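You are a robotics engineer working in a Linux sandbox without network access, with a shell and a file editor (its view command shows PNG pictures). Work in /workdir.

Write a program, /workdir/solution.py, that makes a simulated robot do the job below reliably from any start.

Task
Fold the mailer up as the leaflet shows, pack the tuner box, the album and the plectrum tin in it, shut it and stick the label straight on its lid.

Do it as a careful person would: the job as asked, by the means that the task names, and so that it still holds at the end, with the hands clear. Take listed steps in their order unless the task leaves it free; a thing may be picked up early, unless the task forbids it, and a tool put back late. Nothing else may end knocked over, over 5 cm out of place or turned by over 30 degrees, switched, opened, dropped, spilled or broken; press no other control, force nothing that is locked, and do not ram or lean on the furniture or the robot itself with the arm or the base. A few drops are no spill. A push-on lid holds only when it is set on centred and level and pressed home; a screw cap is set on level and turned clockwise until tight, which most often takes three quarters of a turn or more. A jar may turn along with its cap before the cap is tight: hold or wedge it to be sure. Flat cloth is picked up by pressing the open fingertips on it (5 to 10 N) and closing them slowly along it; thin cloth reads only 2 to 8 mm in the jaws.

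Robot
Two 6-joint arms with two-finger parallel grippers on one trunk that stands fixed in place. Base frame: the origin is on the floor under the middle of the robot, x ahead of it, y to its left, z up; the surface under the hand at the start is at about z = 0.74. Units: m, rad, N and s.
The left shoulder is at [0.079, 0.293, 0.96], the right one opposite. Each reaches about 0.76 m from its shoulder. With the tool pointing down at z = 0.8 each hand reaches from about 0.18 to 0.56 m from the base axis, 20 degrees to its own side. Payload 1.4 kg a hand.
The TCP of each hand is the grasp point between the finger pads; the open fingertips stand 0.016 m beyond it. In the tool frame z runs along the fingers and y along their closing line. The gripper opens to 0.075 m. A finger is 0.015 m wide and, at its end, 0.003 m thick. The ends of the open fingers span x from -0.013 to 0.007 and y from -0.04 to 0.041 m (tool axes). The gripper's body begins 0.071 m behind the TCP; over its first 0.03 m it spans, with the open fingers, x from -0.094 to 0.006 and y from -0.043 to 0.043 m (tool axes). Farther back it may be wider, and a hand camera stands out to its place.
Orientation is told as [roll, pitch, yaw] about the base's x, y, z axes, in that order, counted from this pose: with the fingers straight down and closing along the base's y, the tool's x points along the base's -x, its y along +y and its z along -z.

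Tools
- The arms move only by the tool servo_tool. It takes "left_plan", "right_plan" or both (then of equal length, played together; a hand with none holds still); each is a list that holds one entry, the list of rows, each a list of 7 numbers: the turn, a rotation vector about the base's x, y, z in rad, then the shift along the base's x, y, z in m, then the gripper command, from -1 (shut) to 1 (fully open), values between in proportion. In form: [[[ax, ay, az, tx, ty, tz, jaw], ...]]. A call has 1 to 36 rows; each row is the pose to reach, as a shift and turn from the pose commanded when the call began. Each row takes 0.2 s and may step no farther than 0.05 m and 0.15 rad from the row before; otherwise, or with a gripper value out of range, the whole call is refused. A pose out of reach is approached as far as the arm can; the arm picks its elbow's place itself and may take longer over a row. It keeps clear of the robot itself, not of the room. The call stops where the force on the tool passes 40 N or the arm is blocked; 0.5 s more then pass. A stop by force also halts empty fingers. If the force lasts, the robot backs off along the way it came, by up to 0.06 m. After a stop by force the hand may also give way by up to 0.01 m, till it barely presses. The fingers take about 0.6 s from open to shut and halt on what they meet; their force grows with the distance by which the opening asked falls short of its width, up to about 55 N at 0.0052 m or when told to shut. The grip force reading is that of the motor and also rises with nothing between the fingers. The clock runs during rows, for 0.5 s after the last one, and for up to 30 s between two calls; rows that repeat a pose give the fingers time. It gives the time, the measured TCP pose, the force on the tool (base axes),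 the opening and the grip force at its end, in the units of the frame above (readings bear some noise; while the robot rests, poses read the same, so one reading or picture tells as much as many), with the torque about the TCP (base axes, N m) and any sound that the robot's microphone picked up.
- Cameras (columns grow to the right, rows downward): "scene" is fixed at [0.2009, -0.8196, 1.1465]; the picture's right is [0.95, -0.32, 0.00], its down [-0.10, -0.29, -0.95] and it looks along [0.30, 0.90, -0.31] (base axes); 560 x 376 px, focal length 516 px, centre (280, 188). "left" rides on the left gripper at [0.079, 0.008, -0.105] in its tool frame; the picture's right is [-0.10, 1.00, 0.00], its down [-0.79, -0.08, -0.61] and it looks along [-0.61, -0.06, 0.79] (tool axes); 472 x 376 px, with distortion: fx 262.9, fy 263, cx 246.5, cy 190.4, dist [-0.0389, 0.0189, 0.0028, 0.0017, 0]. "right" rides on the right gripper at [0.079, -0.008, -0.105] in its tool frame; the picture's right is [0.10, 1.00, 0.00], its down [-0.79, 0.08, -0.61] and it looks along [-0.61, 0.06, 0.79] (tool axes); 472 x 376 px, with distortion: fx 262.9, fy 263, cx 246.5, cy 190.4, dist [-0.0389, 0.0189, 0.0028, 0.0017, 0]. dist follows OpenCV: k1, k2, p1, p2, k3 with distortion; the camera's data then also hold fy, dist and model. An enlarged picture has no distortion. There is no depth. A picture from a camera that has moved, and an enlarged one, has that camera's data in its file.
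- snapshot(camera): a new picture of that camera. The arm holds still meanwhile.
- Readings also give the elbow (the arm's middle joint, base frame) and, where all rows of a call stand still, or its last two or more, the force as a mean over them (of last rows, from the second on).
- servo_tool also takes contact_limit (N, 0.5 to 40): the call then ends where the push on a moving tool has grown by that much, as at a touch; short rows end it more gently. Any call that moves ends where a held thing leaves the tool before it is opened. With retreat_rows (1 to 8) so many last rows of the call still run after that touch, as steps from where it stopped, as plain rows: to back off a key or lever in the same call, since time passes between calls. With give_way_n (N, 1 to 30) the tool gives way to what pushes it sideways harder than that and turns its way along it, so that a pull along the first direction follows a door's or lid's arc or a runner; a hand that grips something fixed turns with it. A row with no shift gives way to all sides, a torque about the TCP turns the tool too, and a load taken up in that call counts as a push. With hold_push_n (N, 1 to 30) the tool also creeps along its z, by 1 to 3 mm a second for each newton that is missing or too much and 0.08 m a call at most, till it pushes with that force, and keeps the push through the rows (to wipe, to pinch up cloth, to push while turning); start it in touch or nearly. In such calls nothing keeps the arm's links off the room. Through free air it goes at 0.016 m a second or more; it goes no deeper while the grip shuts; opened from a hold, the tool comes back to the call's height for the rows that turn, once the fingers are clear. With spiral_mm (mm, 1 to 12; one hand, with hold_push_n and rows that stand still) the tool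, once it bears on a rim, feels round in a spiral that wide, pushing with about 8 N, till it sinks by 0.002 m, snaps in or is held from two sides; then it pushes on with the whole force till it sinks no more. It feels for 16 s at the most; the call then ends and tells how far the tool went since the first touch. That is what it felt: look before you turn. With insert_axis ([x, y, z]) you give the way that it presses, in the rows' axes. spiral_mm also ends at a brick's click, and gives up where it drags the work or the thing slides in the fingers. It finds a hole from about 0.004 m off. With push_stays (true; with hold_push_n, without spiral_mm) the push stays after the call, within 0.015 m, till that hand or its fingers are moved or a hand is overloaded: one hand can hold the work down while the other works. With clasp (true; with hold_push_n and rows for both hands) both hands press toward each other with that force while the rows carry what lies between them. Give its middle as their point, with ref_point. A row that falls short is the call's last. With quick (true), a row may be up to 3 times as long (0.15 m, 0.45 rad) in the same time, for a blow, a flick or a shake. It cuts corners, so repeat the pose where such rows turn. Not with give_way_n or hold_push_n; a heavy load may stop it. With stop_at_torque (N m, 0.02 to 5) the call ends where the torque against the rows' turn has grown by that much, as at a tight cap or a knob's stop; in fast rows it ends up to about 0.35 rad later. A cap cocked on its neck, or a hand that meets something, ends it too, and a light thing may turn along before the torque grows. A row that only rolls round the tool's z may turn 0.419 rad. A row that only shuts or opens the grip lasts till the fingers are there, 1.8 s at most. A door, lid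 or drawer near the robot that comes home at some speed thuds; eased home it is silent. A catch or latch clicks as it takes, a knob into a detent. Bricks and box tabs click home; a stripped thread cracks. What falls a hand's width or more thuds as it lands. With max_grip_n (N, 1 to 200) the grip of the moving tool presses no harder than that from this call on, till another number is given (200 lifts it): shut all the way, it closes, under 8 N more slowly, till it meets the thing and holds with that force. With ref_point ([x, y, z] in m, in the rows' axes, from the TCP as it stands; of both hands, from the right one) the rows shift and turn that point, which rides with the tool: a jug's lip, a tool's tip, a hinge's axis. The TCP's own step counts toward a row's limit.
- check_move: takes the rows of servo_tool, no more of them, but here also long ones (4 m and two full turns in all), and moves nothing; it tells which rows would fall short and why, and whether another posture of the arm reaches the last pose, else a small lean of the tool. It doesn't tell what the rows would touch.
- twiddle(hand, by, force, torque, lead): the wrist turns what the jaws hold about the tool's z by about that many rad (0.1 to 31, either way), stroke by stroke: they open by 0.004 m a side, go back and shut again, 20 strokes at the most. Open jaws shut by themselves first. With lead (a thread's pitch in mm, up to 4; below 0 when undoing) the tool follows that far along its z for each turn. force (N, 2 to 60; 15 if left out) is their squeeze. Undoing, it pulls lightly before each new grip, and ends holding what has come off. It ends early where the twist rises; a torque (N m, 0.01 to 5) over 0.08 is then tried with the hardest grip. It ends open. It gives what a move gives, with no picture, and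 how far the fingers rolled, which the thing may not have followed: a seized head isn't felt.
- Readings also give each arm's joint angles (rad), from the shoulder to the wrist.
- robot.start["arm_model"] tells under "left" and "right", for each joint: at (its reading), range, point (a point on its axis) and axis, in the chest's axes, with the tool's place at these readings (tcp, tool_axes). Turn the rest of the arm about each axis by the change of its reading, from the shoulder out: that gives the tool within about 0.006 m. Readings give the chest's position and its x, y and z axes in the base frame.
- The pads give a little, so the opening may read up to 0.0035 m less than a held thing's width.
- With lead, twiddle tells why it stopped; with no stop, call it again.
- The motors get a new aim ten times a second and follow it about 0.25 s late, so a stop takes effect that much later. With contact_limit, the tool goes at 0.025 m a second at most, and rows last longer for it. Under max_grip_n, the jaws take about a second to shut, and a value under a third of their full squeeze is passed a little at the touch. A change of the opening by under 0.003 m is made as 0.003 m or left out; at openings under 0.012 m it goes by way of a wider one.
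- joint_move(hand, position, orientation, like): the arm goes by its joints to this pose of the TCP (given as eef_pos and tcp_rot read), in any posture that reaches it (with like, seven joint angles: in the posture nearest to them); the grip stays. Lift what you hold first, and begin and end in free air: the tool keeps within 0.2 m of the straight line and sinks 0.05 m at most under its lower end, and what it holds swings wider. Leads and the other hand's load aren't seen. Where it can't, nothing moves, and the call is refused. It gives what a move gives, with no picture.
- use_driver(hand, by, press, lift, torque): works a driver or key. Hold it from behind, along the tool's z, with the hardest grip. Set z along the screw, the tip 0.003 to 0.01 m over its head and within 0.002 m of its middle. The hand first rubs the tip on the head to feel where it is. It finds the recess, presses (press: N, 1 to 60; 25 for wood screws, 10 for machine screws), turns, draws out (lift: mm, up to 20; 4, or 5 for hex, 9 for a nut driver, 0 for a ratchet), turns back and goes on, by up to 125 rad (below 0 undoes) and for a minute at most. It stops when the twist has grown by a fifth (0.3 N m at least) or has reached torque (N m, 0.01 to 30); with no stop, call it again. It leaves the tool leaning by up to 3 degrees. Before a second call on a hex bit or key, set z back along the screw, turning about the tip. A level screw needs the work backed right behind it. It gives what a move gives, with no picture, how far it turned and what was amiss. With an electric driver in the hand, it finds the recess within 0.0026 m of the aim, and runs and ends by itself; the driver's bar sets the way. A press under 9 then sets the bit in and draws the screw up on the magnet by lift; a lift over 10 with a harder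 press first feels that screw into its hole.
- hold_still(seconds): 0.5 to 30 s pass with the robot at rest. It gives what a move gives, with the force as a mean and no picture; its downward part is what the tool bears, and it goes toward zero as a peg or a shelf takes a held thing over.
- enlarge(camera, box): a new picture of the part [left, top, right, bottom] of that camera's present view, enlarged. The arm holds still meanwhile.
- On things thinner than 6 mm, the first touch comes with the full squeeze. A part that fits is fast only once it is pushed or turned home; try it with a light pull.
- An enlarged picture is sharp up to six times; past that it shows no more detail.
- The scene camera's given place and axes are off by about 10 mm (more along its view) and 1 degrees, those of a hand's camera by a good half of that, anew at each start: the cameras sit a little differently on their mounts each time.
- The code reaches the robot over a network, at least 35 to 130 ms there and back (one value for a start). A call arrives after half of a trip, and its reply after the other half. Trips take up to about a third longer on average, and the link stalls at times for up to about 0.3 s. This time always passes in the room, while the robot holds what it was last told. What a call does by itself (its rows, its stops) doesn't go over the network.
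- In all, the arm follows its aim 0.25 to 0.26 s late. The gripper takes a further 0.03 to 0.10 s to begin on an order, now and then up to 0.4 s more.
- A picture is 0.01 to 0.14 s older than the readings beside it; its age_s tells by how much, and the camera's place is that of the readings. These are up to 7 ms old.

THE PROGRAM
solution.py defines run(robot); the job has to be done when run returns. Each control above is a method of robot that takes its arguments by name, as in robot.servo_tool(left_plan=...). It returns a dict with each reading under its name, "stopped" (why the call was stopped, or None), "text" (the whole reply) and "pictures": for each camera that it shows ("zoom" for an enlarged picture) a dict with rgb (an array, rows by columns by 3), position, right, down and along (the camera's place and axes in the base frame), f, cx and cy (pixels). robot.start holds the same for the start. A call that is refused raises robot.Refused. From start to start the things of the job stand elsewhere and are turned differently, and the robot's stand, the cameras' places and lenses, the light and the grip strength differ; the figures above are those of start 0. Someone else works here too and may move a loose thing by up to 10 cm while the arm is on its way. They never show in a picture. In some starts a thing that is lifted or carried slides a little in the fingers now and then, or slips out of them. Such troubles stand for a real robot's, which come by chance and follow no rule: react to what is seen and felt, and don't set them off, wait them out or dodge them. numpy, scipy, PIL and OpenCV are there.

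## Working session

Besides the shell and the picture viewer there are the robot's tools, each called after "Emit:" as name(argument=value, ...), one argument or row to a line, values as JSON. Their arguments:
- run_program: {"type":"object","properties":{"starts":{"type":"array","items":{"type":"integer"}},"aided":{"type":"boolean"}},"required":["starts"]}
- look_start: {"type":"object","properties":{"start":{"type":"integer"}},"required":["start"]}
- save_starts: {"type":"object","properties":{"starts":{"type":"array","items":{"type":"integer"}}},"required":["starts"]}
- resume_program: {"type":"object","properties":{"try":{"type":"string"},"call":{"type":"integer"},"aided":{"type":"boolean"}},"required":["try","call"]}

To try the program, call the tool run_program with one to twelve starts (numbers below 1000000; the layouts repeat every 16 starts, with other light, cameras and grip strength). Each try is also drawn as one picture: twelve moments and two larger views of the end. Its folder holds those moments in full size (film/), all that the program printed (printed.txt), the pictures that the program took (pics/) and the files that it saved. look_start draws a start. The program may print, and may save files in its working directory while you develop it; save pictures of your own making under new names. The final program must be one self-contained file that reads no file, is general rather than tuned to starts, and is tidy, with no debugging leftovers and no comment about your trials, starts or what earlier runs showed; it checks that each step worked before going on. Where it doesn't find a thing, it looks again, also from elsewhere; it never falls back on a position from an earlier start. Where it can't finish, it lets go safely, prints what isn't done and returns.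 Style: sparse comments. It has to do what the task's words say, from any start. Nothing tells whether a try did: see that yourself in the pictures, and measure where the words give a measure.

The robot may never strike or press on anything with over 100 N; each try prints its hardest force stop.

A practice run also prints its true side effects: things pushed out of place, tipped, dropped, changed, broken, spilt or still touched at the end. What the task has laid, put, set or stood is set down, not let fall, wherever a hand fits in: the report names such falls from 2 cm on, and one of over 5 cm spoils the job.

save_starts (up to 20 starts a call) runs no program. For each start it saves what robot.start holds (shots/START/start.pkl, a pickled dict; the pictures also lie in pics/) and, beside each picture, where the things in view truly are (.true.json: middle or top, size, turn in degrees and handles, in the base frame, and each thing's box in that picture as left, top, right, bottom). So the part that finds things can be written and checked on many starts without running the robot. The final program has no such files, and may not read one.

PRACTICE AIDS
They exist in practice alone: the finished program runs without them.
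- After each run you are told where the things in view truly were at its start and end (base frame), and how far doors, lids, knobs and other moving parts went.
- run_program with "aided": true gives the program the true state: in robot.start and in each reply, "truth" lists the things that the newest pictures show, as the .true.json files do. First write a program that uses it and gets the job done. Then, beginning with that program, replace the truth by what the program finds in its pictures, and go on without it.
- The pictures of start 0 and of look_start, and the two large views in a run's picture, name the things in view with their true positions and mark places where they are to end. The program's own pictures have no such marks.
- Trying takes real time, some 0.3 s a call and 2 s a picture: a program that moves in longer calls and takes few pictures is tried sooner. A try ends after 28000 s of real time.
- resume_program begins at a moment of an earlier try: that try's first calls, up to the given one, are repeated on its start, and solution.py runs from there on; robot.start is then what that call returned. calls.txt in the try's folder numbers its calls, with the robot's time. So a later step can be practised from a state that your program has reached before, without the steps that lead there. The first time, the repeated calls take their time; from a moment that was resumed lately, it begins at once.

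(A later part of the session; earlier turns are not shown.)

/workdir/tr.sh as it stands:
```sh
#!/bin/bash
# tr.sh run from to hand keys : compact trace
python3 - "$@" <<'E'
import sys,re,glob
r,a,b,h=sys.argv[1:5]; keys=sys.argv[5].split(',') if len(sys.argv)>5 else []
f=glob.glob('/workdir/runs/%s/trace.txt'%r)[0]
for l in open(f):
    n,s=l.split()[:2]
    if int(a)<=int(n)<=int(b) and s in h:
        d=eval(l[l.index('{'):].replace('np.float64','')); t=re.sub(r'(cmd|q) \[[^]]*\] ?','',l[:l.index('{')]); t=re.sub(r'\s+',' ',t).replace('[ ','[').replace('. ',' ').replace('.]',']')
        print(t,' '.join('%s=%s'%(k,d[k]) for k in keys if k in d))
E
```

```bash
cd /workdir && cat src/job.py
```

```text
class Job(Label):
    """The steps of the job. Each begins and ends with the hands clear, so that it can be done over."""

    def expect(self, **angles):
        self.angles.update(radians(**angles))

    def lock(self, **angles):
        self.expect(**angles)
        self.locked |= set(angles)

    def finish(self, *arms):
        self.park(*arms)
        self.look(0.012, **self.loose)

    def open_off(self, arm, opening=0.03, back=0.06):
        self.move({arm: [Way(push=NO_PUSH), Way(), Way()] * bool(arm.push.any()) + [Way(opening=opening)]}, hold=2)
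        self.move({arm: Way(shift(arm.goal, -back * arm.goal[:3, 2]))})

    def steady(self, holder, *plans):
        """Takes the front wall, clear of the other hand's plans."""
        plan = self.steady_plan(holder, np.vstack([NOTHING] + [p.swept() for p in plans]))
        self.approach(plan)
        self.follow(plan, (1, 2))
        self.move({holder: Way()}, hold=3)
        require(holder.width > 0.0008, "the front wall was missed")
        self.follow(plan, [3], loaded=False)
        self.expect(front=90)

    def take_station(self, edge=0.0):
        """Slides the mailer by its front wall to where it is handiest."""
        goal = self.best_station(self.edge - edge)
        distance, angle = gap(self.M, goal)
        if distance < 0.016 and angle < 5 * D:
            return
        arm = self.right if self.M[1, 3] < 0.04 else self.left
        self.steady(arm)
        for _ in range(3):
            self.move({arm: Way(goal @ inv(self.M) @ arm.goal, speed=0.012)})
            self.M = goal
            self.look(0.016)
            distance, angle = gap(self.M, goal)
            if distance < 0.009 and angle < 3 * D:
                break
        self.open_off(arm)
        self.park(arm)
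        self.look(front=(66, 99))

    def prise_front(self):
        """Lifts the front wall's edge off the table; the left hand stays on the mailer."""
        L, R = self.left, self.right
        prise = self.prise_plan(R, "front", (-0.129, -0.06), (-1, 0), 30)
        swept = np.vstack([prise.swept(), self.front_plan(R, 12).swept(slice(0, 11))])
        for _ in range(4):
            if self.degrees("front") < 5.5:
                self.take_edge(prise)
            hold = self.plan_hold(L, [(0.03, 0.02), (0.03, 0.05)], self.things(front=90 * D), swept, self.way(-1, 0) * 5)
            self.hold(hold)
            if self.degrees("front") < 5.5:
                self.work(R, [Way(push=self.way(1, 0) * 9 - HOLD * Z)])
                self.move({R: Way()}, hold=2, max_grip_n=17)
                for way in self.roll_edge(prise):
                    self.work(R, [way])
                self.work(R, [Way(push=-HOLD * Z)])
                self.leave_edge(R)
                self.look(0.004, front=(0, 30))
            if self.degrees("front") >= 5.5:
                return hold
            self.let_up(hold)
        raise Failed("the front wall stays flat")

    def raise_front(self):
        L, R = self.left, self.right
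        self.loose = dict(front=(0, 105), fear_l=(-24, 9), fear_r=(-24, 9))
        if self.degrees("front") > 76:
            return
        hold = self.prise_front()
        plan = self.front_plan(R, self.degrees("front"), self.occupied(L))
        poses = self.approach(plan)
        self.land(R, poses[1])
        T = shift(poses[2], self.way(1, 0) * 0.002)
        T[2, 3] = R.at[2, 3] - 0.002
        self.move({R: Way(T, speed=0.004)})
        self.follow(plan, range(2, 11), 0.006)
        self.move({R: Way()}, hold=3)
        require(R.width > 0.0008, "the front wall was missed")
        self.let_up(hold)
        self.park(L)
        self.follow(plan, range(11, 16), 0.005)
        self.robot.hold_still(seconds=20)
        self.follow(plan, (14, 13, 12, 11))
        self.open_off(R)
        self.expect(front=87)
        self.finish(R)
        require(self.degrees("front") > 70, "the front wall doesn't stand")

    def lift_wing(self, plan):
        """Tips the mailer by its front wall, so that a fingertip gets under the lid's wing."""
        L, R = self.left, self.right
        poses = self.approach(plan)
        self.land(L, poses[1])
        down = R.goal
        self.move({R: Way(turn(self.way(1, 0), down[:3, 3], 1.5 * D) @ turn(self.way(0, 1), self.spot(0.316, 0), 7 * D) @ down, speed=0.01)})
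        T = poses[2].copy()
        T[2, 3] = L.at[2, 3] - 0.001
        self.move({L: Way(T, speed=0.005)})
        self.move({R: Way(down, speed=0.01)})
        self.open_off(R, 0.02)

    def raise_back(self):
        L, R = self.left, self.right
        self.loose = dict(back=(0, 105), lid=(-15, 24), wing_l=(-24, 24), bear_l=(-24, 9), bear_r=(-24, 9))
        if self.degrees("back") > 45:
            return
        self.take_station(0.05)
        plan = self.back_plan(L)
        swing = np.vstack([self.things(back=a * D) for a in (10, 45, 70, 90, 104)])
        hold = self.plan_hold(R, [(-0.01, 0.0), (-0.02, -0.015), (-0.028, -0.005)], swing, plan.swept(slice(0, 12)), self.way(1, 0) * 2)
        self.steady(R)
        self.lift_wing(plan)
        self.hold(hold, 15)
        before = self.M
        self.look(back=(0, 18), wing_l=(0, 30))
        plan.poses = [self.M @ inv(before) @ T for T in plan.poses]
        self.follow(plan, range(3, 11))
        self.move({L: Way()}, hold=3)
        require(L.width > 0.0008, "the lid's wing was missed")
        self.expect(back=105, wing_l=0)
        self.follow(plan, (11, 12))
        self.let_up(hold)
        self.park(R)
        self.follow(plan, range(13, 17))
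        self.robot.hold_still(seconds=30)
        self.follow(plan, (15, 14, 13, 12, 17), 0.01, False)
        self.open_off(L, 0.06, 0.07)
        self.expect(back=87, lid=0)
        self.finish(L)
        require(self.degrees("back") > 55, "the back wall doesn't stand")

    def fold_front_ears(self):
        self.loose = dict(front=(66, 96), fear_l=(-15, 111), fear_r=(-15, 111))
        self.take_station()
        arms = self.left, self.right
        first = self.front_ear_plan(self.left, self.front_ear_plan(self.right).swept(slice(2, 3)))
        plans = {self.left: first, self.right: self.front_ear_plan(self.right, first.swept(slice(6, 7)))}
        for a in arms:
            self.approach(plans[a])
            self.follow(plans[a], [1])
        self.move({a: Way(plans[a].poses[2], 0.0) for a in arms}, hold=3)
        require(all(a.width > 0.0008 for a in arms), "a front ear was missed")
        for a in arms:
            self.follow(plans[a], range(3, 10))
            self.robot.hold_still(seconds=4)
            self.follow(plans[a], (8, 7, 6))
        self.move({a: Way(opening=0.02) for a in arms}, hold=2)
        self.move({a: Way(shift(a.goal, -0.05 * a.goal[:3, 2])) for a in arms})
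        self.expect(fear_l=88, fear_r=88)
        self.finish(*arms)
        require(min(self.degrees("fear_l"), self.degrees("fear_r")) > 70, "the front ears aren't in")

    def fold_back_ear(self, arm):
        k, ear = arm.side, "bear_" + NAME[arm.side]
        self.loose = {"back": (51, 99), ear: (-15, 120)}
        if self.degrees(ear) > 78:
            return
        self.take_station()
        plan = self.back_ear_plan(arm)
        hold = self.plan_hold(self.other(arm), [(0.0, -k * 0.03), (0.0, -k * 0.05), (0.01, -k * 0.065)], self.things(), plan.swept(), self.way(0, k))
        self.approach(plan)
        self.hold(hold, 16)
        n = len(plan.Q)
        self.follow(plan, range(1, n))
        self.robot.hold_still(seconds=4)
        self.follow(plan, range(n - 2, max(n - 8, 0), -1), loaded=False)
        self.move({arm: Way(shift(arm.goal, -0.06 * arm.goal[:3, 2]))})
        self.expect(**{ear: 90})
        self.let_up(hold)
        self.finish(hold.arm, arm)
        require(self.degrees(ear) > 72, "a back ear isn't in")

    def stand_back(self):
        arm = self.left
        plan = self.upright_plan(arm)
        self.approach(plan)
        self.follow(plan, (1, 2))
        self.move({arm: Way()}, hold=3)
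        self.follow(plan, (3, 4))
        self.robot.hold_still(seconds=15)
        self.follow(plan, (5, 6))
        self.expect(back=87)
        self.park(arm)
        self.look(back=(60, 99), lid=(-15, 24))
        require(self.degrees("back") > 78, "the back wall leans")

    def roll_side(self, plan):
        """Tips the mailer to get under a side wall, pushes the wall up and rolls its inner half over."""
        arm, poses, k = plan.arm, plan.poses, plan.arm.side
        holder = self.other(arm)
        down = holder.goal
        tip = turn(self.way(k, 0), self.spot(0, -k * 0.108), 4.5 * D) @ turn(self.way(0, 1), self.spot(0.0665, 0), 4 * D)
        self.follow(plan, [1])
        self.move({holder: Way(tip @ down, speed=0.004)})
        self.follow(plan, [2], 0.005)
        self.move({holder: [Way(down, speed=0.004), Way(push=-STEADY * Z)], arm: Way(poses[3], push=plan.aims[3].push, speed=0.004)})
        self.follow(plan, range(4, len(poses) - 3), 0.005)

    def crimp_side(self, plan, clicks):
        """Squeezes the inner wall flat and strokes it down until its tabs click into the floor."""
        arm = plan.arm
        self.follow(plan, [-3], 0.005)
        for stroke in range(4):
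            self.follow(plan, [-2], 0.005, max_grip_n=200)
            self.move({arm: Way()}, hold=4)
            self.move({arm: Way()}, hold=2, max_grip_n=14 + 2 * stroke)
            self.move({arm: [Way(push=-(10 + 2 * stroke) * Z), Way(plan.poses[-1], speed=0.002)]})
            self.move({arm: Way(push=NO_PUSH)})
            arm.rest()
            self.move({arm: Way(opening=0.016)}, hold=1, max_grip_n=200)
            if self.clicks > clicks:
                return
            self.move({arm: Way(plan.poses[-2])})
        raise Failed("a side wall didn't click home")

    def fold_side(self, arm):
        holder, n = self.other(arm), NAME[arm.side]
        outer, top, inner = "outer_" + n, "top_" + n, "inner_" + n
        self.loose = {outer: (0, 93), top: (0, 102), inner: (0, 111)}
        self.take_station()
        if "back" not in self.locked:
            self.stand_back()
        rolled = self.degrees(top) + self.degrees(inner) > 150
        plan = self.side_plan(arm, rolled)
        self.steady(holder, plan)
        self.approach(plan)
        clicks = self.clicks
        if rolled:
            self.move({holder: Way(push=-STEADY * Z)})
        else:
            self.roll_side(plan)
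        self.expect(**{outer: 90, top: 77, inner: 101})
        self.crimp_side(plan, clicks)
        self.lock(front=90, back=89.5, **{outer: 89.6, top: 80, inner: 99.5, "fear_" + n: 89.6, "bear_" + n: 89.6})
        self.open_off(arm)
        self.open_off(holder)
        self.finish(holder, arm)

    def fold_tuck(self, arm):
        holder = self.other(arm)
        self.loose = dict(lid=(-24, 15), tuck=(0, 111))
        if self.degrees("tuck") > 50:
            return
        self.take_station()
        self.steady(holder, self.tuck_plan(arm))
        self.move({holder: Way(push=-STEADY * Z)})
        plan = self.tuck_plan(arm)
        self.approach(plan)
        self.follow(plan, (1, 2))
        self.move({arm: Way()}, hold=3)
        require(arm.width > 0.0008, "the tuck flap was missed")
        self.follow(plan, range(3, 9))
        self.robot.hold_still(seconds=5)
        self.follow(plan, (7, 6, 5, 9, 10))
        self.expect(tuck=66)
        self.park(arm)
        self.open_off(holder)
        self.finish(holder)
        require(self.degrees("tuck") > 50, "the tuck flap doesn't stay folded")

    def crimp_tuck(self, arm):
        self.loose = dict(lid=(-15, 24), tuck=(48, 111))
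        plan = self.crimp_plan(arm)
        self.approach(plan)
        self.follow(plan, range(1, 7), 0.005)
        self.robot.hold_still(seconds=3)
        self.follow(plan, (7, 8))
        self.expect(tuck=83)
        self.finish(arm)
        require(self.degrees("tuck") > 72, "the tuck flap doesn't stay folded")

    def fold_wing(self, arm):
        wing, holder = "wing_" + NAME[arm.side], self.other(arm)
        self.loose = {"lid": (-24, 24), wing: (-9, 129)}
        self.take_station()
        self.steady(holder, self.wing_plan(arm))
        self.move({holder: Way(push=-STEADY * Z)})
        plan = self.wing_plan(arm)
        self.approach(plan)
        self.follow(plan, range(1, 13), 0.006)
        self.robot.hold_still(seconds=3)
        self.follow(plan, [13])
        self.expect(**{wing: 95})
        self.park(arm)
        self.open_off(holder)
        self.finish(holder)
        require(self.degrees(wing) > 78, "a wing of the lid doesn't stay folded")

    def back_up(self, plan):
        """Sets the fingertips against the foot of the back wall, so that the mailer can't slide away."""
        arm, u = plan.arm, self.way(1, 0)
        _, down, near = self.approach(plan)
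        self.land(arm, down)
        self.move({arm: Way(push=-2 * Z - 1.5 * u)})
        for _ in range(4):
            short = (near - arm.at)[:3, 3] @ u
            if short < -0.001:
                self.move({arm: Way(shift(arm.goal, short * u), speed=0.003)})
        self.move({arm: Way(push=-10 * Z - 2.5 * u)})

    def close_lid(self):
        self.loose = dict(lid=(-12, 96), tuck=(51, 111))
        if self.degrees("lid") < 75:
            self.take_station()
            pairs = []
            for arm in (self.left, self.right):
                stop = self.stop_plan(self.other(arm))
                plan = self.close_plan(arm, stop.swept(slice(1, 2)))
                pairs.append((plan, self.stop_plan(stop.arm, plan.swept())))
            plan, stop = min(pairs, key=lambda p: p[0].cost + p[1].cost)
            arm = plan.arm
            self.back_up(stop)
            self.approach(plan)
            for k in range(1, 14):
                self.move({arm: Way(plan.poses[k], plan.aims[k].opening, plan.aims[k].push, 0.005)})
            self.lift_off(arm, shift(arm.goal, 0.06 * Z))
            self.expect(lid=90, tuck=90)
            self.park(arm)
            self.let_up(stop)
            self.finish(stop.arm)
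            require(self.degrees("lid") > 75, "the lid isn't shut")
        depth = self.dab(self.left, [(-0.05, 0.0)], 0.0, 12)
        self.expect(lid=90, tuck=89)
        self.finish(self.left)
        require(depth < 0.006 and self.degrees("lid") > 77, "the lid isn't shut")
        self.lock(lid=90.8, tuck=88.7, wing_l=92, wing_r=92)
        self.look()

    def let_go(self):
        """Sets down what is carried, opens both hands and takes them away."""
        for arm in self.arms.values():
            if np.abs(arm.q - PARK).max() < 0.2 or self.peeled and arm is self.right:
                continue
            arm.lever = np.zeros(3)
            self.move({arm: Way(push=NO_PUSH)})
            arm.rest(False)
            if arm is self.carrier:
                self.land(arm, pose(arm.goal[:3, :3], [*arm.goal[:2, 3], TABLE + 0.006]))
            self.move({arm: Way(opening=min(max(arm.width + 0.02, 0.03), 0.075))}, hold=2, max_grip_n=200)
            self.move({arm: Way(shift(arm.goal, 0.02 * Z - 0.04 * arm.goal[:3, 2]))})
        self.carrier = None
        self.park(self.left, *[self.right] * (not self.peeled))

    def attempt(self, step, *args):
        """Does a step, and does it over where it fails; gives the trouble that remains."""
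        trouble = None
        for _ in range(4):
            try:
                if trouble:
                    self.let_go()
                    if self.M is not None:
                        self.look(0.024, **self.loose)
                self.loose = {}
                return step(*args)
            except (Failed, self.robot.Refused) as e:
                trouble = e
        return trouble

    def steps(self):
        L, R = self.left, self.right
        return [("find the blank", self.survey), ("find the things", self.overview), ("make room", self.make_room),
                ("raise the front wall", self.raise_front), ("raise the back wall", self.raise_back),
                ("fold the front ears in", self.fold_front_ears),
                ("fold the left back ear in", self.fold_back_ear, L), ("fold the right back ear in", self.fold_back_ear, R),
                ("lock the left side", self.fold_side, L), ("lock the right side", self.fold_side, R),
                ("pack the tuner box", self.pack, "tuner box", -0.042, 0.0), ("pack the album", self.pack, "album", -0.036, 0.018),
                ("pack the plectrum tin", self.pack, "plectrum tin", 0.046, 0.0),
                ("fold the tuck flap", self.fold_tuck, L), ("crease the tuck flap", self.crimp_tuck, L),
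                ("fold the left wing", self.fold_wing, L), ("fold the right wing", self.fold_wing, R),
                ("shut the lid", self.close_lid), ("stick the label on", self.stick_label), ("smooth the label", self.smooth_label)]
```

```bash
cd /workdir && cat src/hands.py; cat src/dev.py | head -200
```

```text
PARK = np.array([17, -24, 92, 82, 76, -86]) * D  # high to the side, with the camera on the work
HOLD = 20.0  # N with which a hand holds the mailer down


def ramp(x, xs, ys):
    return float(np.interp(x, xs, ys))


class Hands(World):
    """Planned moves among the things on the table."""

    def __init__(self, robot):
        super().__init__(robot)
        self.fixed = NOTHING  # points of the label feeder
        self.items, self.label = {}, None
        self.carrier = None  # the arm that holds an item
        self.peeled = False  # whether the right hand holds the label

    def other(self, arm):
        return self.right if arm is self.left else self.left

    def degrees(self, name):
        return self.angles[name] / D

    def spot(self, u, v, z=0.0):
        return app(self.M, [u, v, z])

    def way(self, u, v, z=0.0):
        return self.M[:3, :3] @ unit([u, v, z])

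    def frame(self, name, **angles):
        return self.M @ panel_poses({**self.angles, **angles})[name]

    def things(self, skip=(), **angles):
        poses = panel_poses({**self.angles, **angles})
        card = [app(self.M @ poses[n], P) for n, P in PANEL_POINTS.items() if n not in skip]
        P = np.vstack(card + [self.fixed] * ("feeder" not in skip) + [item.points() for n, item in self.items.items() if n not in skip])
        return P[P[:, 2] > TABLE + 0.005]

    def occupied(self, arm):
        """The points that an arm's motors are told to take up."""
        return arm_points(arm, motor_angles(arm, arm.q_goal[None], arm.push)[0], arm.opening)

    def travel(self, arm, q, opening=None, room=0.025):
        """Goes to a posture through free air."""
        opening = arm.opening if opening is None else opening
        for _ in range(3):
            self.resync(arm)
            Q, _ = route(arm, arm.q_goal, q, max(opening, arm.opening, arm.width), self.things(), self.occupied(self.other(arm)), room)
            done = self.move({arm: [Way(arm.chain.fk(p), opening, NO_PUSH, 0.035) for p in between(Q, 2)[1:]]}, again=0)
            if done and gap(arm.at, arm.goal)[0] < 0.017:
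                return
        raise Failed("the way was blocked")

    def park(self, *arms):
        for a in arms:
            if np.abs(a.q - PARK).max() > 0.1:
                self.travel(a, PARK)

    def watch(self, arm, point, way, distance):
        """Points a hand's camera at a place, along that way."""
        camera = nudge(self.lenses[arm.name].on_hand, arm.mount)
        ray = camera[:3, :3] @ unit([0, -0.25, 1])
        aim = Aim(point, camera[:3, 3] + distance * ray, [(ray, unit(way), 6)], 0.075, things=self.things(),
                  other=self.occupied(self.other(arm)), firm=0.1, room=0.04, touch=False)
        self.travel(arm, self.plan(arm, [[aim]], 1).Q[0], 0.075)

    def land(self, arm, T):
        """Comes down from just above T until the tips rest on what lies there."""
        self.move({arm: Way(shift(T, 0.009 * Z), speed=0.005)})
        self.settle(arm)
        self.move({arm: Way(shift(T, -0.004 * Z), speed=0.003)})
        arm.rest()

    def lift_off(self, arm, T):
        self.move({arm: Way(push=NO_PUSH)})
        arm.rest()
        self.move({arm: Way(T, speed=0.02)})

    def let_up(self, hold):
        self.lift_off(hold.arm, hold.poses[0])

    def plan_hold(self, arm, spots, things, other, brace=NO_PUSH):
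        """Where and how a hand can press the mailer down, clear of the other hand's work."""
        choices, lean = [], self.way(0.15, -0.5 * arm.side, -1)
        for p in spots:
            down = Aim(self.spot(*p, THICK), leans=[(Z, lean, 2)], push=brace - HOLD * Z, things=things, other=other)
            above = Aim(down.at + 0.03 * Z - 0.02 * lean, leans=down.leans, things=self.things(), touch=False, room=0.01)
            choices.append([above, down])
        return self.plan(arm, choices, 8)

    def hold(self, plan, force=HOLD):
        arm = plan.arm
        self.travel(arm, plan.Q[0], 0.0)
        self.land(arm, plan.poses[1])
        self.move({arm: Way(push=-force * Z)})

    def work(self, arm, ways, **options):
        """Moves one hand; if the other holds the mailer down, it leans against the push."""
        holder = self.other(arm)
        if holder.push[2] > -5:
            return self.move({arm: ways}, **options)
        push, brace = arm.push, []
        for w in ways:
            push = push if w.push is None else np.asarray(w.push, float)
            brace.append(Way(push=holder.push * Z - 0.75 * push * [1, 1, 0]))
        return self.move({arm: ways, holder: brace}, **options)

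    def sight(self, arm):
        """Where this hand's camera sees the mailer."""
        view = self.picture(arm.name)
        fit = Fit([view], self.M, self.angles, self.locked)
        fit.refine((14, 9, 5, 3, 3), {n: 4 * D for n, a in self.angles.items() if a > 0.3}, 0.015)
        near = app(inv(self.M), arm.at[:3, 3]) * [1, 1, 0]
        seen = shift(fit.M, app(view.T @ fit.camera(0) @ fit.M, near) - app(fit.M, near))
        if fit.share < 0.35:
            return self.look(0.016).M
        self.M = fit.M
        return seen

    def approach(self, plan):
        """Goes to a plan's first posture and gives its poses, moved to where this hand sees the mailer."""
        arm = plan.arm
        self.travel(arm, plan.Q[0], plan.aims[0].opening)
        self.settle(arm, tol=0.002, tries=2)
        moved = self.sight(arm) @ inv(plan.M)
        distance, angle = gap(moved @ plan.poses[1], plan.poses[1])
        require(distance < 0.03 and angle < 12 * D, "the mailer has moved")
        plan.poses, plan.M = [moved @ T for T in plan.poses], moved @ plan.M
        return plan.poses

    def plan(self, arm, choices, smooth):
        plan = Plan(arm, choices, smooth=smooth)
        plan.M = self.M
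        return plan

    def follow(self, plan, keys, speed=0.008, loaded=True, **options):
        ways = [Way(plan.poses[k], plan.aims[k].opening, plan.aims[k].push * loaded, speed) for k in keys]
        return self.work(plan.arm, ways, **options)


import pickle, base64, zlib, copy
np.set_printoptions(suppress=True,linewidth=200)
_f=[]
def log(*a):
    if not _f: _f.append(open('log.txt','w'))
    _f[0].write(' '.join(map(str,a))+'\n'); _f[0].flush()
SHORT={'front wall':'front','back wall':'back','lid':'lid','tuck flap':'tuck'}
for _s in ('left','right'):
    for _a,_b in (('outer wall','outer'),('wall top','top'),('inner wall','inner'),('front ear','fear'),('back ear','bear'),('lid wing','wing'),('wing','wing')):
        SHORT[_s+' '+_a]=_b+'_'+_s[0]
def tangles(truth):
    d={SHORT.get(t['name'][7:],t['name'][7:]):t['now'] for t in truth or [] if 'now' in t}; n={t['name']:t for t in truth or []}
    if 'back' not in d and 'lid' in d and 'mailer' in n:
        p=app(inv(truthM(truth)),n['mailer lid']['centre']); d['back']=round(np.arctan2(p[2]-MID,p[0]-0.0665)/D-d['lid']*0.507,1)
    return d
def truthM(t):
    t={x['name']:x for x in t}; m=t['mailer']
    return pose(rv(Z*(m['yaw']+90)*D),[*m['centre'][:2],0.74])
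class Tap:
    def __init__(s,robot,n=0): s.r=robot; s.n=n; s.start=robot.start; s.Refused=robot.Refused; s.truth=robot.start.get('truth'); s.b=None; s.keep=True; s.time=0
    def __getattr__(s,k):
        f=getattr(s.r,k)
        def g(**kw):
            r=f(**kw); s.n+=1
            s.truth=r.get('truth',s.truth); s.time=r.get('time_s',s.time)
            if r.get('stopped'): log('  !! call',s.n,'stopped:',str(r['stopped'])[:150])
            for l in r['text'].split('\n'):
                if any(w in l.lower() for w in('sound','heard','click','thud','out of reach','leant')) and k!='check_move': log('  !! call',s.n,l[:200])
            if r.get('pictures') and s.keep and k in('snapshot','enlarge'):
                pickle.dump(dict(n=s.n,kw=kw,pic=next(iter(r['pictures'].values())),truth=r.get('truth'),state=state_of(s.b) if s.b else None),open('shot%04d.pkl'%s.n,'wb'))
            return r
        return g
def plain(o):
    if isinstance(o,View): return ('View',{k:(v.name if k=='arm' and v else v) for k,v in o.__dict__.items() if k not in('rgb','im','yellow','blocked')})
    if isinstance(o,dict) and any(isinstance(v,View) for v in o.values()): return ('Views',{k:plain(v)[1] for k,v in o.items()})
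    if isinstance(o,dict) and any(isinstance(v,Block) for v in o.values()): return ('Blocks',{k:v.__dict__ for k,v in o.items()})
    return o
def state_of(b):
    d={k:plain(v) for k,v in b.__dict__.items() if k not in('robot','arms','left','right','reply','sights','carrier')}
    d['reply']={k:v for k,v in b.reply.items() if k not in('pictures','truth')}
    d['arms']={h:dict(a.__dict__,chain=a.chain.__dict__) for h,a in b.arms.items()}
    d['n']=getattr(b.robot,'n',0)
    return copy.deepcopy(d)
def restore(d,robot=None,cls=None):
    cls=cls or globals().get('Job',World)
    b=cls.__new__(cls); b.clicks=0; b.loose={}; b.locked=set(); b.carrier=None; b.peeled=False; b.__dict__.update(d); b.arms={}
    for h,x in d['arms'].items():
        a=Arm.__new__(Arm); a.lever=np.zeros(3); a.__dict__.update(x); a.chain=Chain.__new__(Chain); a.chain.__dict__.update(x['chain']); b.arms[h]=a
    b.left,b.right=b.arms['left'],b.arms['right']
    for k,v in d.items():
        if isinstance(v,tuple) and v and isinstance(v[0],str) and v[0]=='View':
            w=View.__new__(View); w.__dict__.update(v[1]); w.arm=b.arms.get(w.arm); setattr(b,k,w)
        if isinstance(v,tuple) and v and isinstance(v[0],str) and v[0]=='Views':
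            o={}
            for n,x in v[1].items():
                w=o[n]=View.__new__(View); w.__dict__.update(x); w.arm=b.arms.get(w.arm)
            setattr(b,k,o)
        if isinstance(v,tuple) and v and isinstance(v[0],str) and v[0]=='Blocks': setattr(b,k,{n:Block(**x) for n,x in v[1].items()})
    for n in PANELS: b.angles.setdefault(n,0.0)
    if robot is not None: b.robot=Tap(robot,d['n']); b.robot.b=b
    return b
def begin(robot):
    if 'STATE' in globals(): return restore(pickle.loads(zlib.decompress(base64.b64decode(STATE))),robot)
    t=Tap(robot); t.b=globals().get('Job',World)(t); return t.b
def save(b,name):
    pickle.dump(state_of(b),open(name+'.state','wb')); log('== saved',name,'call',b.robot.n,'t',b.robot.time)
def tshow(b,tag=''):
    t=b.robot.truth or []
    log('   ',b.robot.n,tag,changed(b),*[(x['centre'],x['yaw'],x['tilt']) for x in t if x['name']=='mailer'])
_last={}
def changed(b):
    t=tangles(b.robot.truth); d={k:v for k,v in t.items() if abs(v-_last.get(k,0))>0.9}; _last.update(d); return d
def mshow(b,a,tag=''):
    M=b.M; f=lambda T:(app(inv(M),T[:3,3])*1000).round(1)
    log(b.robot.n,tag,a.name[0],'goal',f(a.goal),'at',f(a.at),'rot',(M[:3,:3].T@logr(a.at[:3,:3]@a.goal[:3,:3].T)/D).round(1),'F',(M[:3,:3].T@a.force).round(1),'w',a.width,changed(b))
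def zoom(b,P,w=0.2,tag=''):
    v=b.zoom('scene',[app(b.M,P)],w/3); tshow(b,tag); return v

def gauge(b,truth=None):
    """ties truth to the robot's frame"""
    b.G=b.M@inv(truthM(truth or b.robot.truth)); cheat(b,b.robot.start.get('truth') or []); cheat(b)
def cheat(b,truth=None):
    truth=b.robot.truth if truth is None else truth
    for t in truth:
        T=b.G@pose(rv(Z*t.get('yaw',0)*D),[*t.get('centre',[0,0])[:2],TABLE])
        if t['name']=='mailer': b.M=b.G@truthM(truth)
        if t['name'] in('tuner box','album','plectrum tin'): b.items[t['name']]=Block(T,t['size'])
        if t['name']=='label' and not len(b.fixed):
            if (T[0,1]<0): T=T@pose(rv(Z*np.pi),[0,0,0])
            b.fixed=np.vstack([Block(T@pose(np.eye(3),[0,0.026,0]),[0.12,0.118,0.075]).points(),Block(T@pose(np.eye(3),[0,0,0.073]),[0.076,0.114,0.002]).points()]); b.label=T
    b.angles.update({k:v*D for k,v in tangles(truth).items()})
def peek(b,P=(0.02,0,0.07),w=0.75,tag=''):
    zoom(b,P,w,tag); cheat(b)

_send=Body.send; _t=[]
def boxpos(b):
    for t in b.robot.truth or []:
        if t['name']=='mailer' and hasattr(b,'G'):
            E=inv(b.M)@b.G@truthM(b.robot.truth); return {'box':[round(float(x),1) for x in (*E[:2,3]*1000,yaw_of(E)/D,t.get('tilt',0))]}
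    return {}
def _traced(b,rows,**o):
    r=_send(b,rows,**o)
    if not _t: _t.append(open('trace.txt','w'))
    if b.M is not None:
        f=lambda T:(app(inv(b.M),T[:3,3])*1000).round(1); g=lambda v:(b.M[:3,:3].T@v).round(1)
        for h in rows:
            a=b.arms[h]; print(b.robot.n,h[0],'goal',f(a.goal),'at',f(a.at),'cmd',f(a.cmd),'push',g(a.push),'F',g(a.force),'w',a.width,'q',(a.q/D).round(1),{k:v for k,v in tangles(b.robot.truth).items() if abs(v)>0.7}|boxpos(b),file=_t[0],flush=True)
    return r
Body.send=_traced

def steps(b,p,keys,tag,**o):
    for k in keys:
        ok=b.follow(p,k if isinstance(k,(list,range)) else [k],**o); mshow(b,p.arm,(tag,k))
        if not ok: raise Failed(tag)

_look=World.look; _seen={}
_pic=World.picture
def _picture(b,*a):
    v=_pic(b,*a); t=b.robot.truth if hasattr(b.robot,'n') else None
    if t: _seen.update(tangles(t)); _seen.update({'M':truthM(t)} if any(x['name']=='mailer' for x in t) else {})
    return v
World.picture=_picture
def _logged_look(b,*a,**k):
    _seen.clear(); M0=b.M; f=_look(b,*a,**k); e=''
    if 'M' in _seen and hasattr(b,'G'):
        T=b.G@_seen['M']; e=((f.M-T)[:2,3]*1000).round(1),round(logr(f.M[:3,:3]@T[:3,:3].T)[2]/D,1)
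    log('  look',b.robot.n,len(f.views),'share %.2f'%f.share,'moved',(app(inv(M0),f.M[:3,3])[:2]*1000).round(),round(logr(f.M[:3,:3]@M0[:3,:3].T)[2]/D,1),'err',*e,
        ' '.join('%s %d/%s(%.1f)'%(n,round(a/D),_seen.get(n),f.support[n]) for n,a in f.angles.items() if n in k or abs(a/D-_seen.get(n,a/D))>4))
    return f
World.look=_logged_look

def tcheck(b):
    """own estimates against the truth, in mm and degrees"""
    T={t['name']:t for t in (b.robot.start.get('truth') or [])}; T.update({t['name']:t for t in b.robot.truth or []}); o=[]
    for n,P in [(n,i.T) for n,i in b.items.items()]+[('label',b.label)]:
        if n in T and P is not None:
            t=b.G@pose(rv(Z*(T[n]['yaw']+90*(n=='label'))*D),T[n]['centre']); o.append('%s %s %.0f'%(n[:5],((P-t)[:2,3]*1000).round(),((yaw_of(P)-yaw_of(t))/D+90)%180-90))
    log('  check',*o)
def where(M): return '(%.3f %.3f %.0f)'%(M[0,3],M[1,3],yaw_of(M)/D)

# ---- whole-job logging
VERB=False
def DEV(*a):
    log('    ',*[round(x,2) if isinstance(x,float) else x for x in a])
_plan=Hands.plan
def _logged_plan(b,arm,choices,smooth):
    import sys
    p=_plan(b,arm,choices,smooth); who=sys._getframe(1).f_code.co_name
    if max(p.costs)>12 or VERB: log('    plan',who,arm.name[0],p.choice,np.round(p.costs).astype(int))
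    return p
Hands.plan=_logged_plan
_route=route
def route(arm,*a):
    Q,least=_route(arm,*a)
    if least<0.006: log('    route',arm.name[0],round(least,3))
    return Q,least
_sight=Hands.sight; _refine=Fit.refine; _fits=[]
def _logged_refine(f,*a,**k):
    _refine(f,*a,**k); _fits[:]=[f]
Fit.refine=_logged_refine
def _logged_sight(b,arm):
    M0=b.M; near=app(inv(M0),arm.at[:3,3])*[1,1,0]; S=_sight(b,arm); d=(app(S,near)-app(M0,near))*1000
    if _fits[0].share<0.55 or np.abs(d).max()>6 or VERB: log('    sight',b.robot.n,arm.name[0],round(_fits[0].share,2),d.round(1))
    return S
Hands.sight=_logged_sight
_init=Failed.__init__
def _failed(e,*a): log('  FAILED:',*a); Exception.__init__(e,*a)
Failed.__init__=_failed
_held=Label.see_held_label
def _logged_held(b,arm,root,sag):
    r=_held(b,arm,root,sag); E=inv(ROOT)@r[0]; log('    held label',(E[:3,3]*1000).round(1),(logr(E[:3,:3])/D).round(1),round(r[1],2),round(r[2],2)); return r
Label.see_held_label=_logged_held
def truth_line(b):
    t={x['name']:x for x in b.robot.truth or []}; o=[]
    if 'mailer' in t:
        T=truthM(b.robot.truth); o.append(where(T))
        for n in (*ITEMS,'label'):
            if n in t:
                p=app(inv(T),t[n]['centre'])*1000
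                if np.abs(p[:2]).max()<130: o.append('%s %s %.0f/%s'%(n[:5],p.round().astype(int),(t[n]['yaw']-yaw_of(T)/D+90)%180-90,t[n].get('tilt')))
    return ' '.join(o)
def drive(robot,last=99,tries=None):
    b=begin(robot); b.__dict__.setdefault('k',0); steps=b.steps()
    while b.k<min(len(steps),last+1):
        what,step,*args=steps[b.k]
        if tries==1:
            try: b.loose={}; trouble=step(*args)
            except Failed as e: trouble=e
        else: trouble=b.attempt(step,*args)
        if b.k==0 and robot.start.get('truth'): b.G=b.M@inv(truthM(robot.start['truth']))
        if trouble: log('STOPPED at',b.k,what,trouble); print('STOPPED at',b.k,what,trouble); b.picture('scene'); return b
        b.k+=1; pickle.dump(state_of(b),open('s%02d.state'%b.k,'wb')); log('== %d %s | call %d t %.0f |'%(b.k,what,b.robot.n,b.robot.time),truth_line(b))
    print('DONE',b.k); return b
```

```bash
cd /workdir && grep -n "== 9\|== 8\|sight\|FAILED\|plan " runs/083_start17/log.txt | sed -n 1,40p | cut -c1-200; ./tr.sh 083_start17 395 425 lr box,outer_r,front | cut -c1-220
```

```text
20:    plan back_plan l 0 [ 0  2  0  0  2  2  0  2  3  1  2 10  0  0  9 33 63  4]
21:    plan plan_hold r 0 [ 0 44]
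22:    sight 238 l 0.83 [-6.1  7.9 -1.4]
26:    plan front_ear_plan r 0 [90 88 88  0  2 19 21 14  2  0]
27:    plan front_ear_plan l 0 [ 1  1  1  0  0 31 39 29 12 55]
28:    plan front_ear_plan r 0 [ 90  88  88   0   2  19  28  54  98 124]
34:== 8 fold the right back ear in | call 340 t 728 | (0.355 0.005 -4)
36:    plan side_plan l 1 [ 4  4  4  4  4  4  3  2  2  2  2  2  3  3  5  5  5  5  2  1  0  0  1 62]
37:    plan steady_plan r 0 [ 4 52 27  7]
38:    sight 359 r 0.46 [-1.5 -1.6  0.1]
39:    sight 366 l 0.59 [-0.6 13.5 -0.8]
42:== 9 lock the left side | call 388 t 861 | (0.347 0.004 -4)
45:    sight 409 l 0.42 [-3.5 -1.3 -1.1]
46:    sight 416 r 0.39 [ -7.6 -21.9  -0.9]
47:  FAILED: a side wall didn't click home
49:    plan side_plan r 0 [ 4  4  4  4  4  4  3  2  2  2  2  2  3  2  2  2  1  1  1  0  0  0  1 17]
50:    plan steady_plan l 2 [ 1 12 11  1]
51:    sight 465 l 0.42 [-3.4 -6.5 -1.5]
53:    sight 477 r 0.33 [ -5.1 -26.1   0. ]
54:  FAILED: the mailer has moved
58:    sight 509 l 0.42 [-3.  -2.2 -1.2]
59:    sight 516 r 0.4 [ -4.4 -18.1  -0.6]
60:  FAILED: a side wall didn't click home
62:    sight 566 l 0.38 [-2.5 -4.1 -1.9]
63:    sight 573 r 0.36 [ -3.9 -16.4  -0.4]
64:  FAILED: a side wall didn't click home
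395 r goal [-66.5 -54.6 39.1] at [-69 -60.2 37.2] push [0 0 0] F [1 0.7 0.2] w 0.0023  box=[-1.2, 2.6, -0.6, 0.0] front=90.0
396 r goal [-49.7 -57.2 39.1] at [-53.1 -60.4 37.9] push [0 0 0] F [-2.8 -0.6 1.4] w 0.0023  box=[15.8, 1.6, -1.6, 0.0] front=90.0
400 r goal [-63.5 -59.9 39.1] at [-66.3 -63.6 37.6] push [0 0 0] F [-2.3 -0.1 0.3] w 0.0302  box=[-0.3, -0.6, -0.2, 0.0] front=90.0
401 r goal [-63.7 -77.1 96.6] at [-61.2 -69.6 102.5] push [0 0 0] F [0.1 0.4 -0.2] w 0.0302  box=[-0.3, -0.6, -0.2, 0.0] front=90.0
402 r goal [-53.1 -244.6 380.7] at [-57.2 -244 385.3] push [0 0 0] F [-0.4 0.9 -1.7] w 0.0302  box=[-0.3, -0.6, -0.2, 0.0]
406 l goal [-66.5 70.9 87.4] at [-70.9 74.4 79.9] push [0 0 0] F [-0.2 -0.7 0.6] w 0.0403  box=[-0.3, -1.6, -0.4, 0.0] front=90.0
407 l goal [-66.5 70.9 87.4] at [-66.4 70.7 82.8] push [0 0 0] F [1.1 0.7 -1.5] w 0.0403  box=[-0.3, -1.6, -0.4, 0.0] front=90.0
408 l goal [-66.5 70.9 87.4] at [-65.5 69.8 87.8] push [0 0 0] F [0.6 -0.1 -1.5] w 0.0403  box=[-0.3, -1.6, -0.4, 0.0] front=90.0
410 l goal [-66.8 40.3 35 ] at [-70.9 43.6 30.7] push [0 0 0] F [-1.1 0.7 1 ] w 0.0022  box=[-0.5, -0.6, 1.3, 0.0] front=90.4
411 l goal [-66.8 40.3 35 ] at [-70.8 43.5 30.8] push [0 0 0] F [-1.6 1.8 1.4] w 0.0022  box=[-0.5, -0.6, 1.3, 0.0] front=90.5
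412 l goal [-66.7 40.1 34.9] at [-65 28.2 40.7] push [0 0 0] F [-1 0.6 2 ] w 0.0022  box=[3.7, -16.4, -0.7, 4.0] front=90.5
413 r goal [-28.8 -262.9 43 ] at [-34.1 -262.7 40.5] push [0 0 0] F [-0.1 -1 0.2] w 0.0  box=[3.7, -16.4, -0.7, 4.0] outer_r=4.2 front=90.5
414 r goal [-28.8 -262.9 43 ] at [-31.1 -262.4 41.8] push [0 0 0] F [1.3 -1.3 -0.5] w 0.0  box=[3.7, -16.4, -0.7, 4.0] outer_r=4.2 front=90.5
415 r goal [-28.8 -262.9 43 ] at [-29.9 -262.5 44.5] push [0 0 0] F [-0.3 0.1 -2.1] w 0.0  box=[3.7, -16.4, -0.7, 4.0] outer_r=4.2 front=90.5
417 r goal [-30.5 -257.2 5.1] at [-38 -256.2 3.3] push [0 0 0] F [-0.7 0.6 1.3] w 0.0  box=[-0.0, 6.3, 1.3, 4.0] outer_r=4.2 front=90.5
418 l goal [-69.7 63.8 48.1] at [-70.5 62.6 46 ] push [0 0 0] F [-1.4 -0.5 -1.6] w 0.0022  box=[-3.5, 19.0, 0.3, 5.0] outer_r=3.2 front=90.6
419 r goal [-30.5 -228.2 5.1] at [-34.3 -227 3 ] push [0 0 0] F [-0.3 -1.1 1.9] w 0.0  box=[-3.6, 20.0, 1.3, 5.0] outer_r=3.1 front=90.6
420 l goal [-72.4 60.1 34.9] at [-73.5 50.5 31.9] push [0 0 -12] F [0.6 0.1 13.8] w 0.0022  box=[-2.2, 8.0, 2.3, 0.0] outer_r=0.8 front=90.6
420 r goal [-28.2 -228.5 22.4] at [-34.2 -222.8 26.4] push [-0.1 2.5 0.6] F [1.8 -0 -2 ] w 0.0  box=[-2.2, 8.0, 2.3, 0.0] outer_r=0.8 front=90.6
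422 r goal [-8.5 -94.4 24.6] at [-13.3 -99.9 19.3] push [0 0 -2] F [-0.6 -2.2 1.2] w 0.0322  box=[-2.2, 8.0, 2.3, 0.0] outer_r=0.8 front=90.7
422 l goal [-72.4 60.1 34.9] at [-72.9 50.7 31.8] push [0 0 -12] F [0.4 -0.1 13.9] w 0.0022  box=[-2.2, 8.0, 2.3, 0.0] outer_r=0.8 front=90.7
423 r goal [-8.5 -97.9 21.8] at [-9 -100.6 19.5] push [0 0 0] F [-0.9 -2.6 0.3] w 0.0254  box=[-2.2, 8.0, 2.3, 0.0] outer_r=0.8 front=90.7
423 l goal [-72.4 60.1 34.9] at [-72.9 50.7 31.8] push [0 0 -12] F [0.2 -0.1 13 ] w 0.0022  box=[-2.2, 8.0, 2.3, 0.0] outer_r=0.8 front=90.7
424 r goal [-8.5 -105.6 19.9] at [-8 -100.7 19.7] push [0 0 0] F [-0.4 3.5 2.8] w 0.0022  box=[-2.2, 8.0, 2.3, 0.0] outer_r=0.8 front=90.7
424 l goal [-72.4 60.1 34.9] at [-73.1 50.5 31.8] push [0 0 -12] F [0.4 -1.7 12.2] w 0.0022  box=[-2.2, 8.0, 2.3, 0.0] outer_r=0.8 front=90.7
425 r goal [-8.5 -105.6 19.9] at [-8 -100.6 19.7] push [0 0 0] F [0.2 3.2 3.6] w 0.0022  box=[-2.2, 8.0, 2.3, 0.0] outer_r=0.8 front=90.7
```

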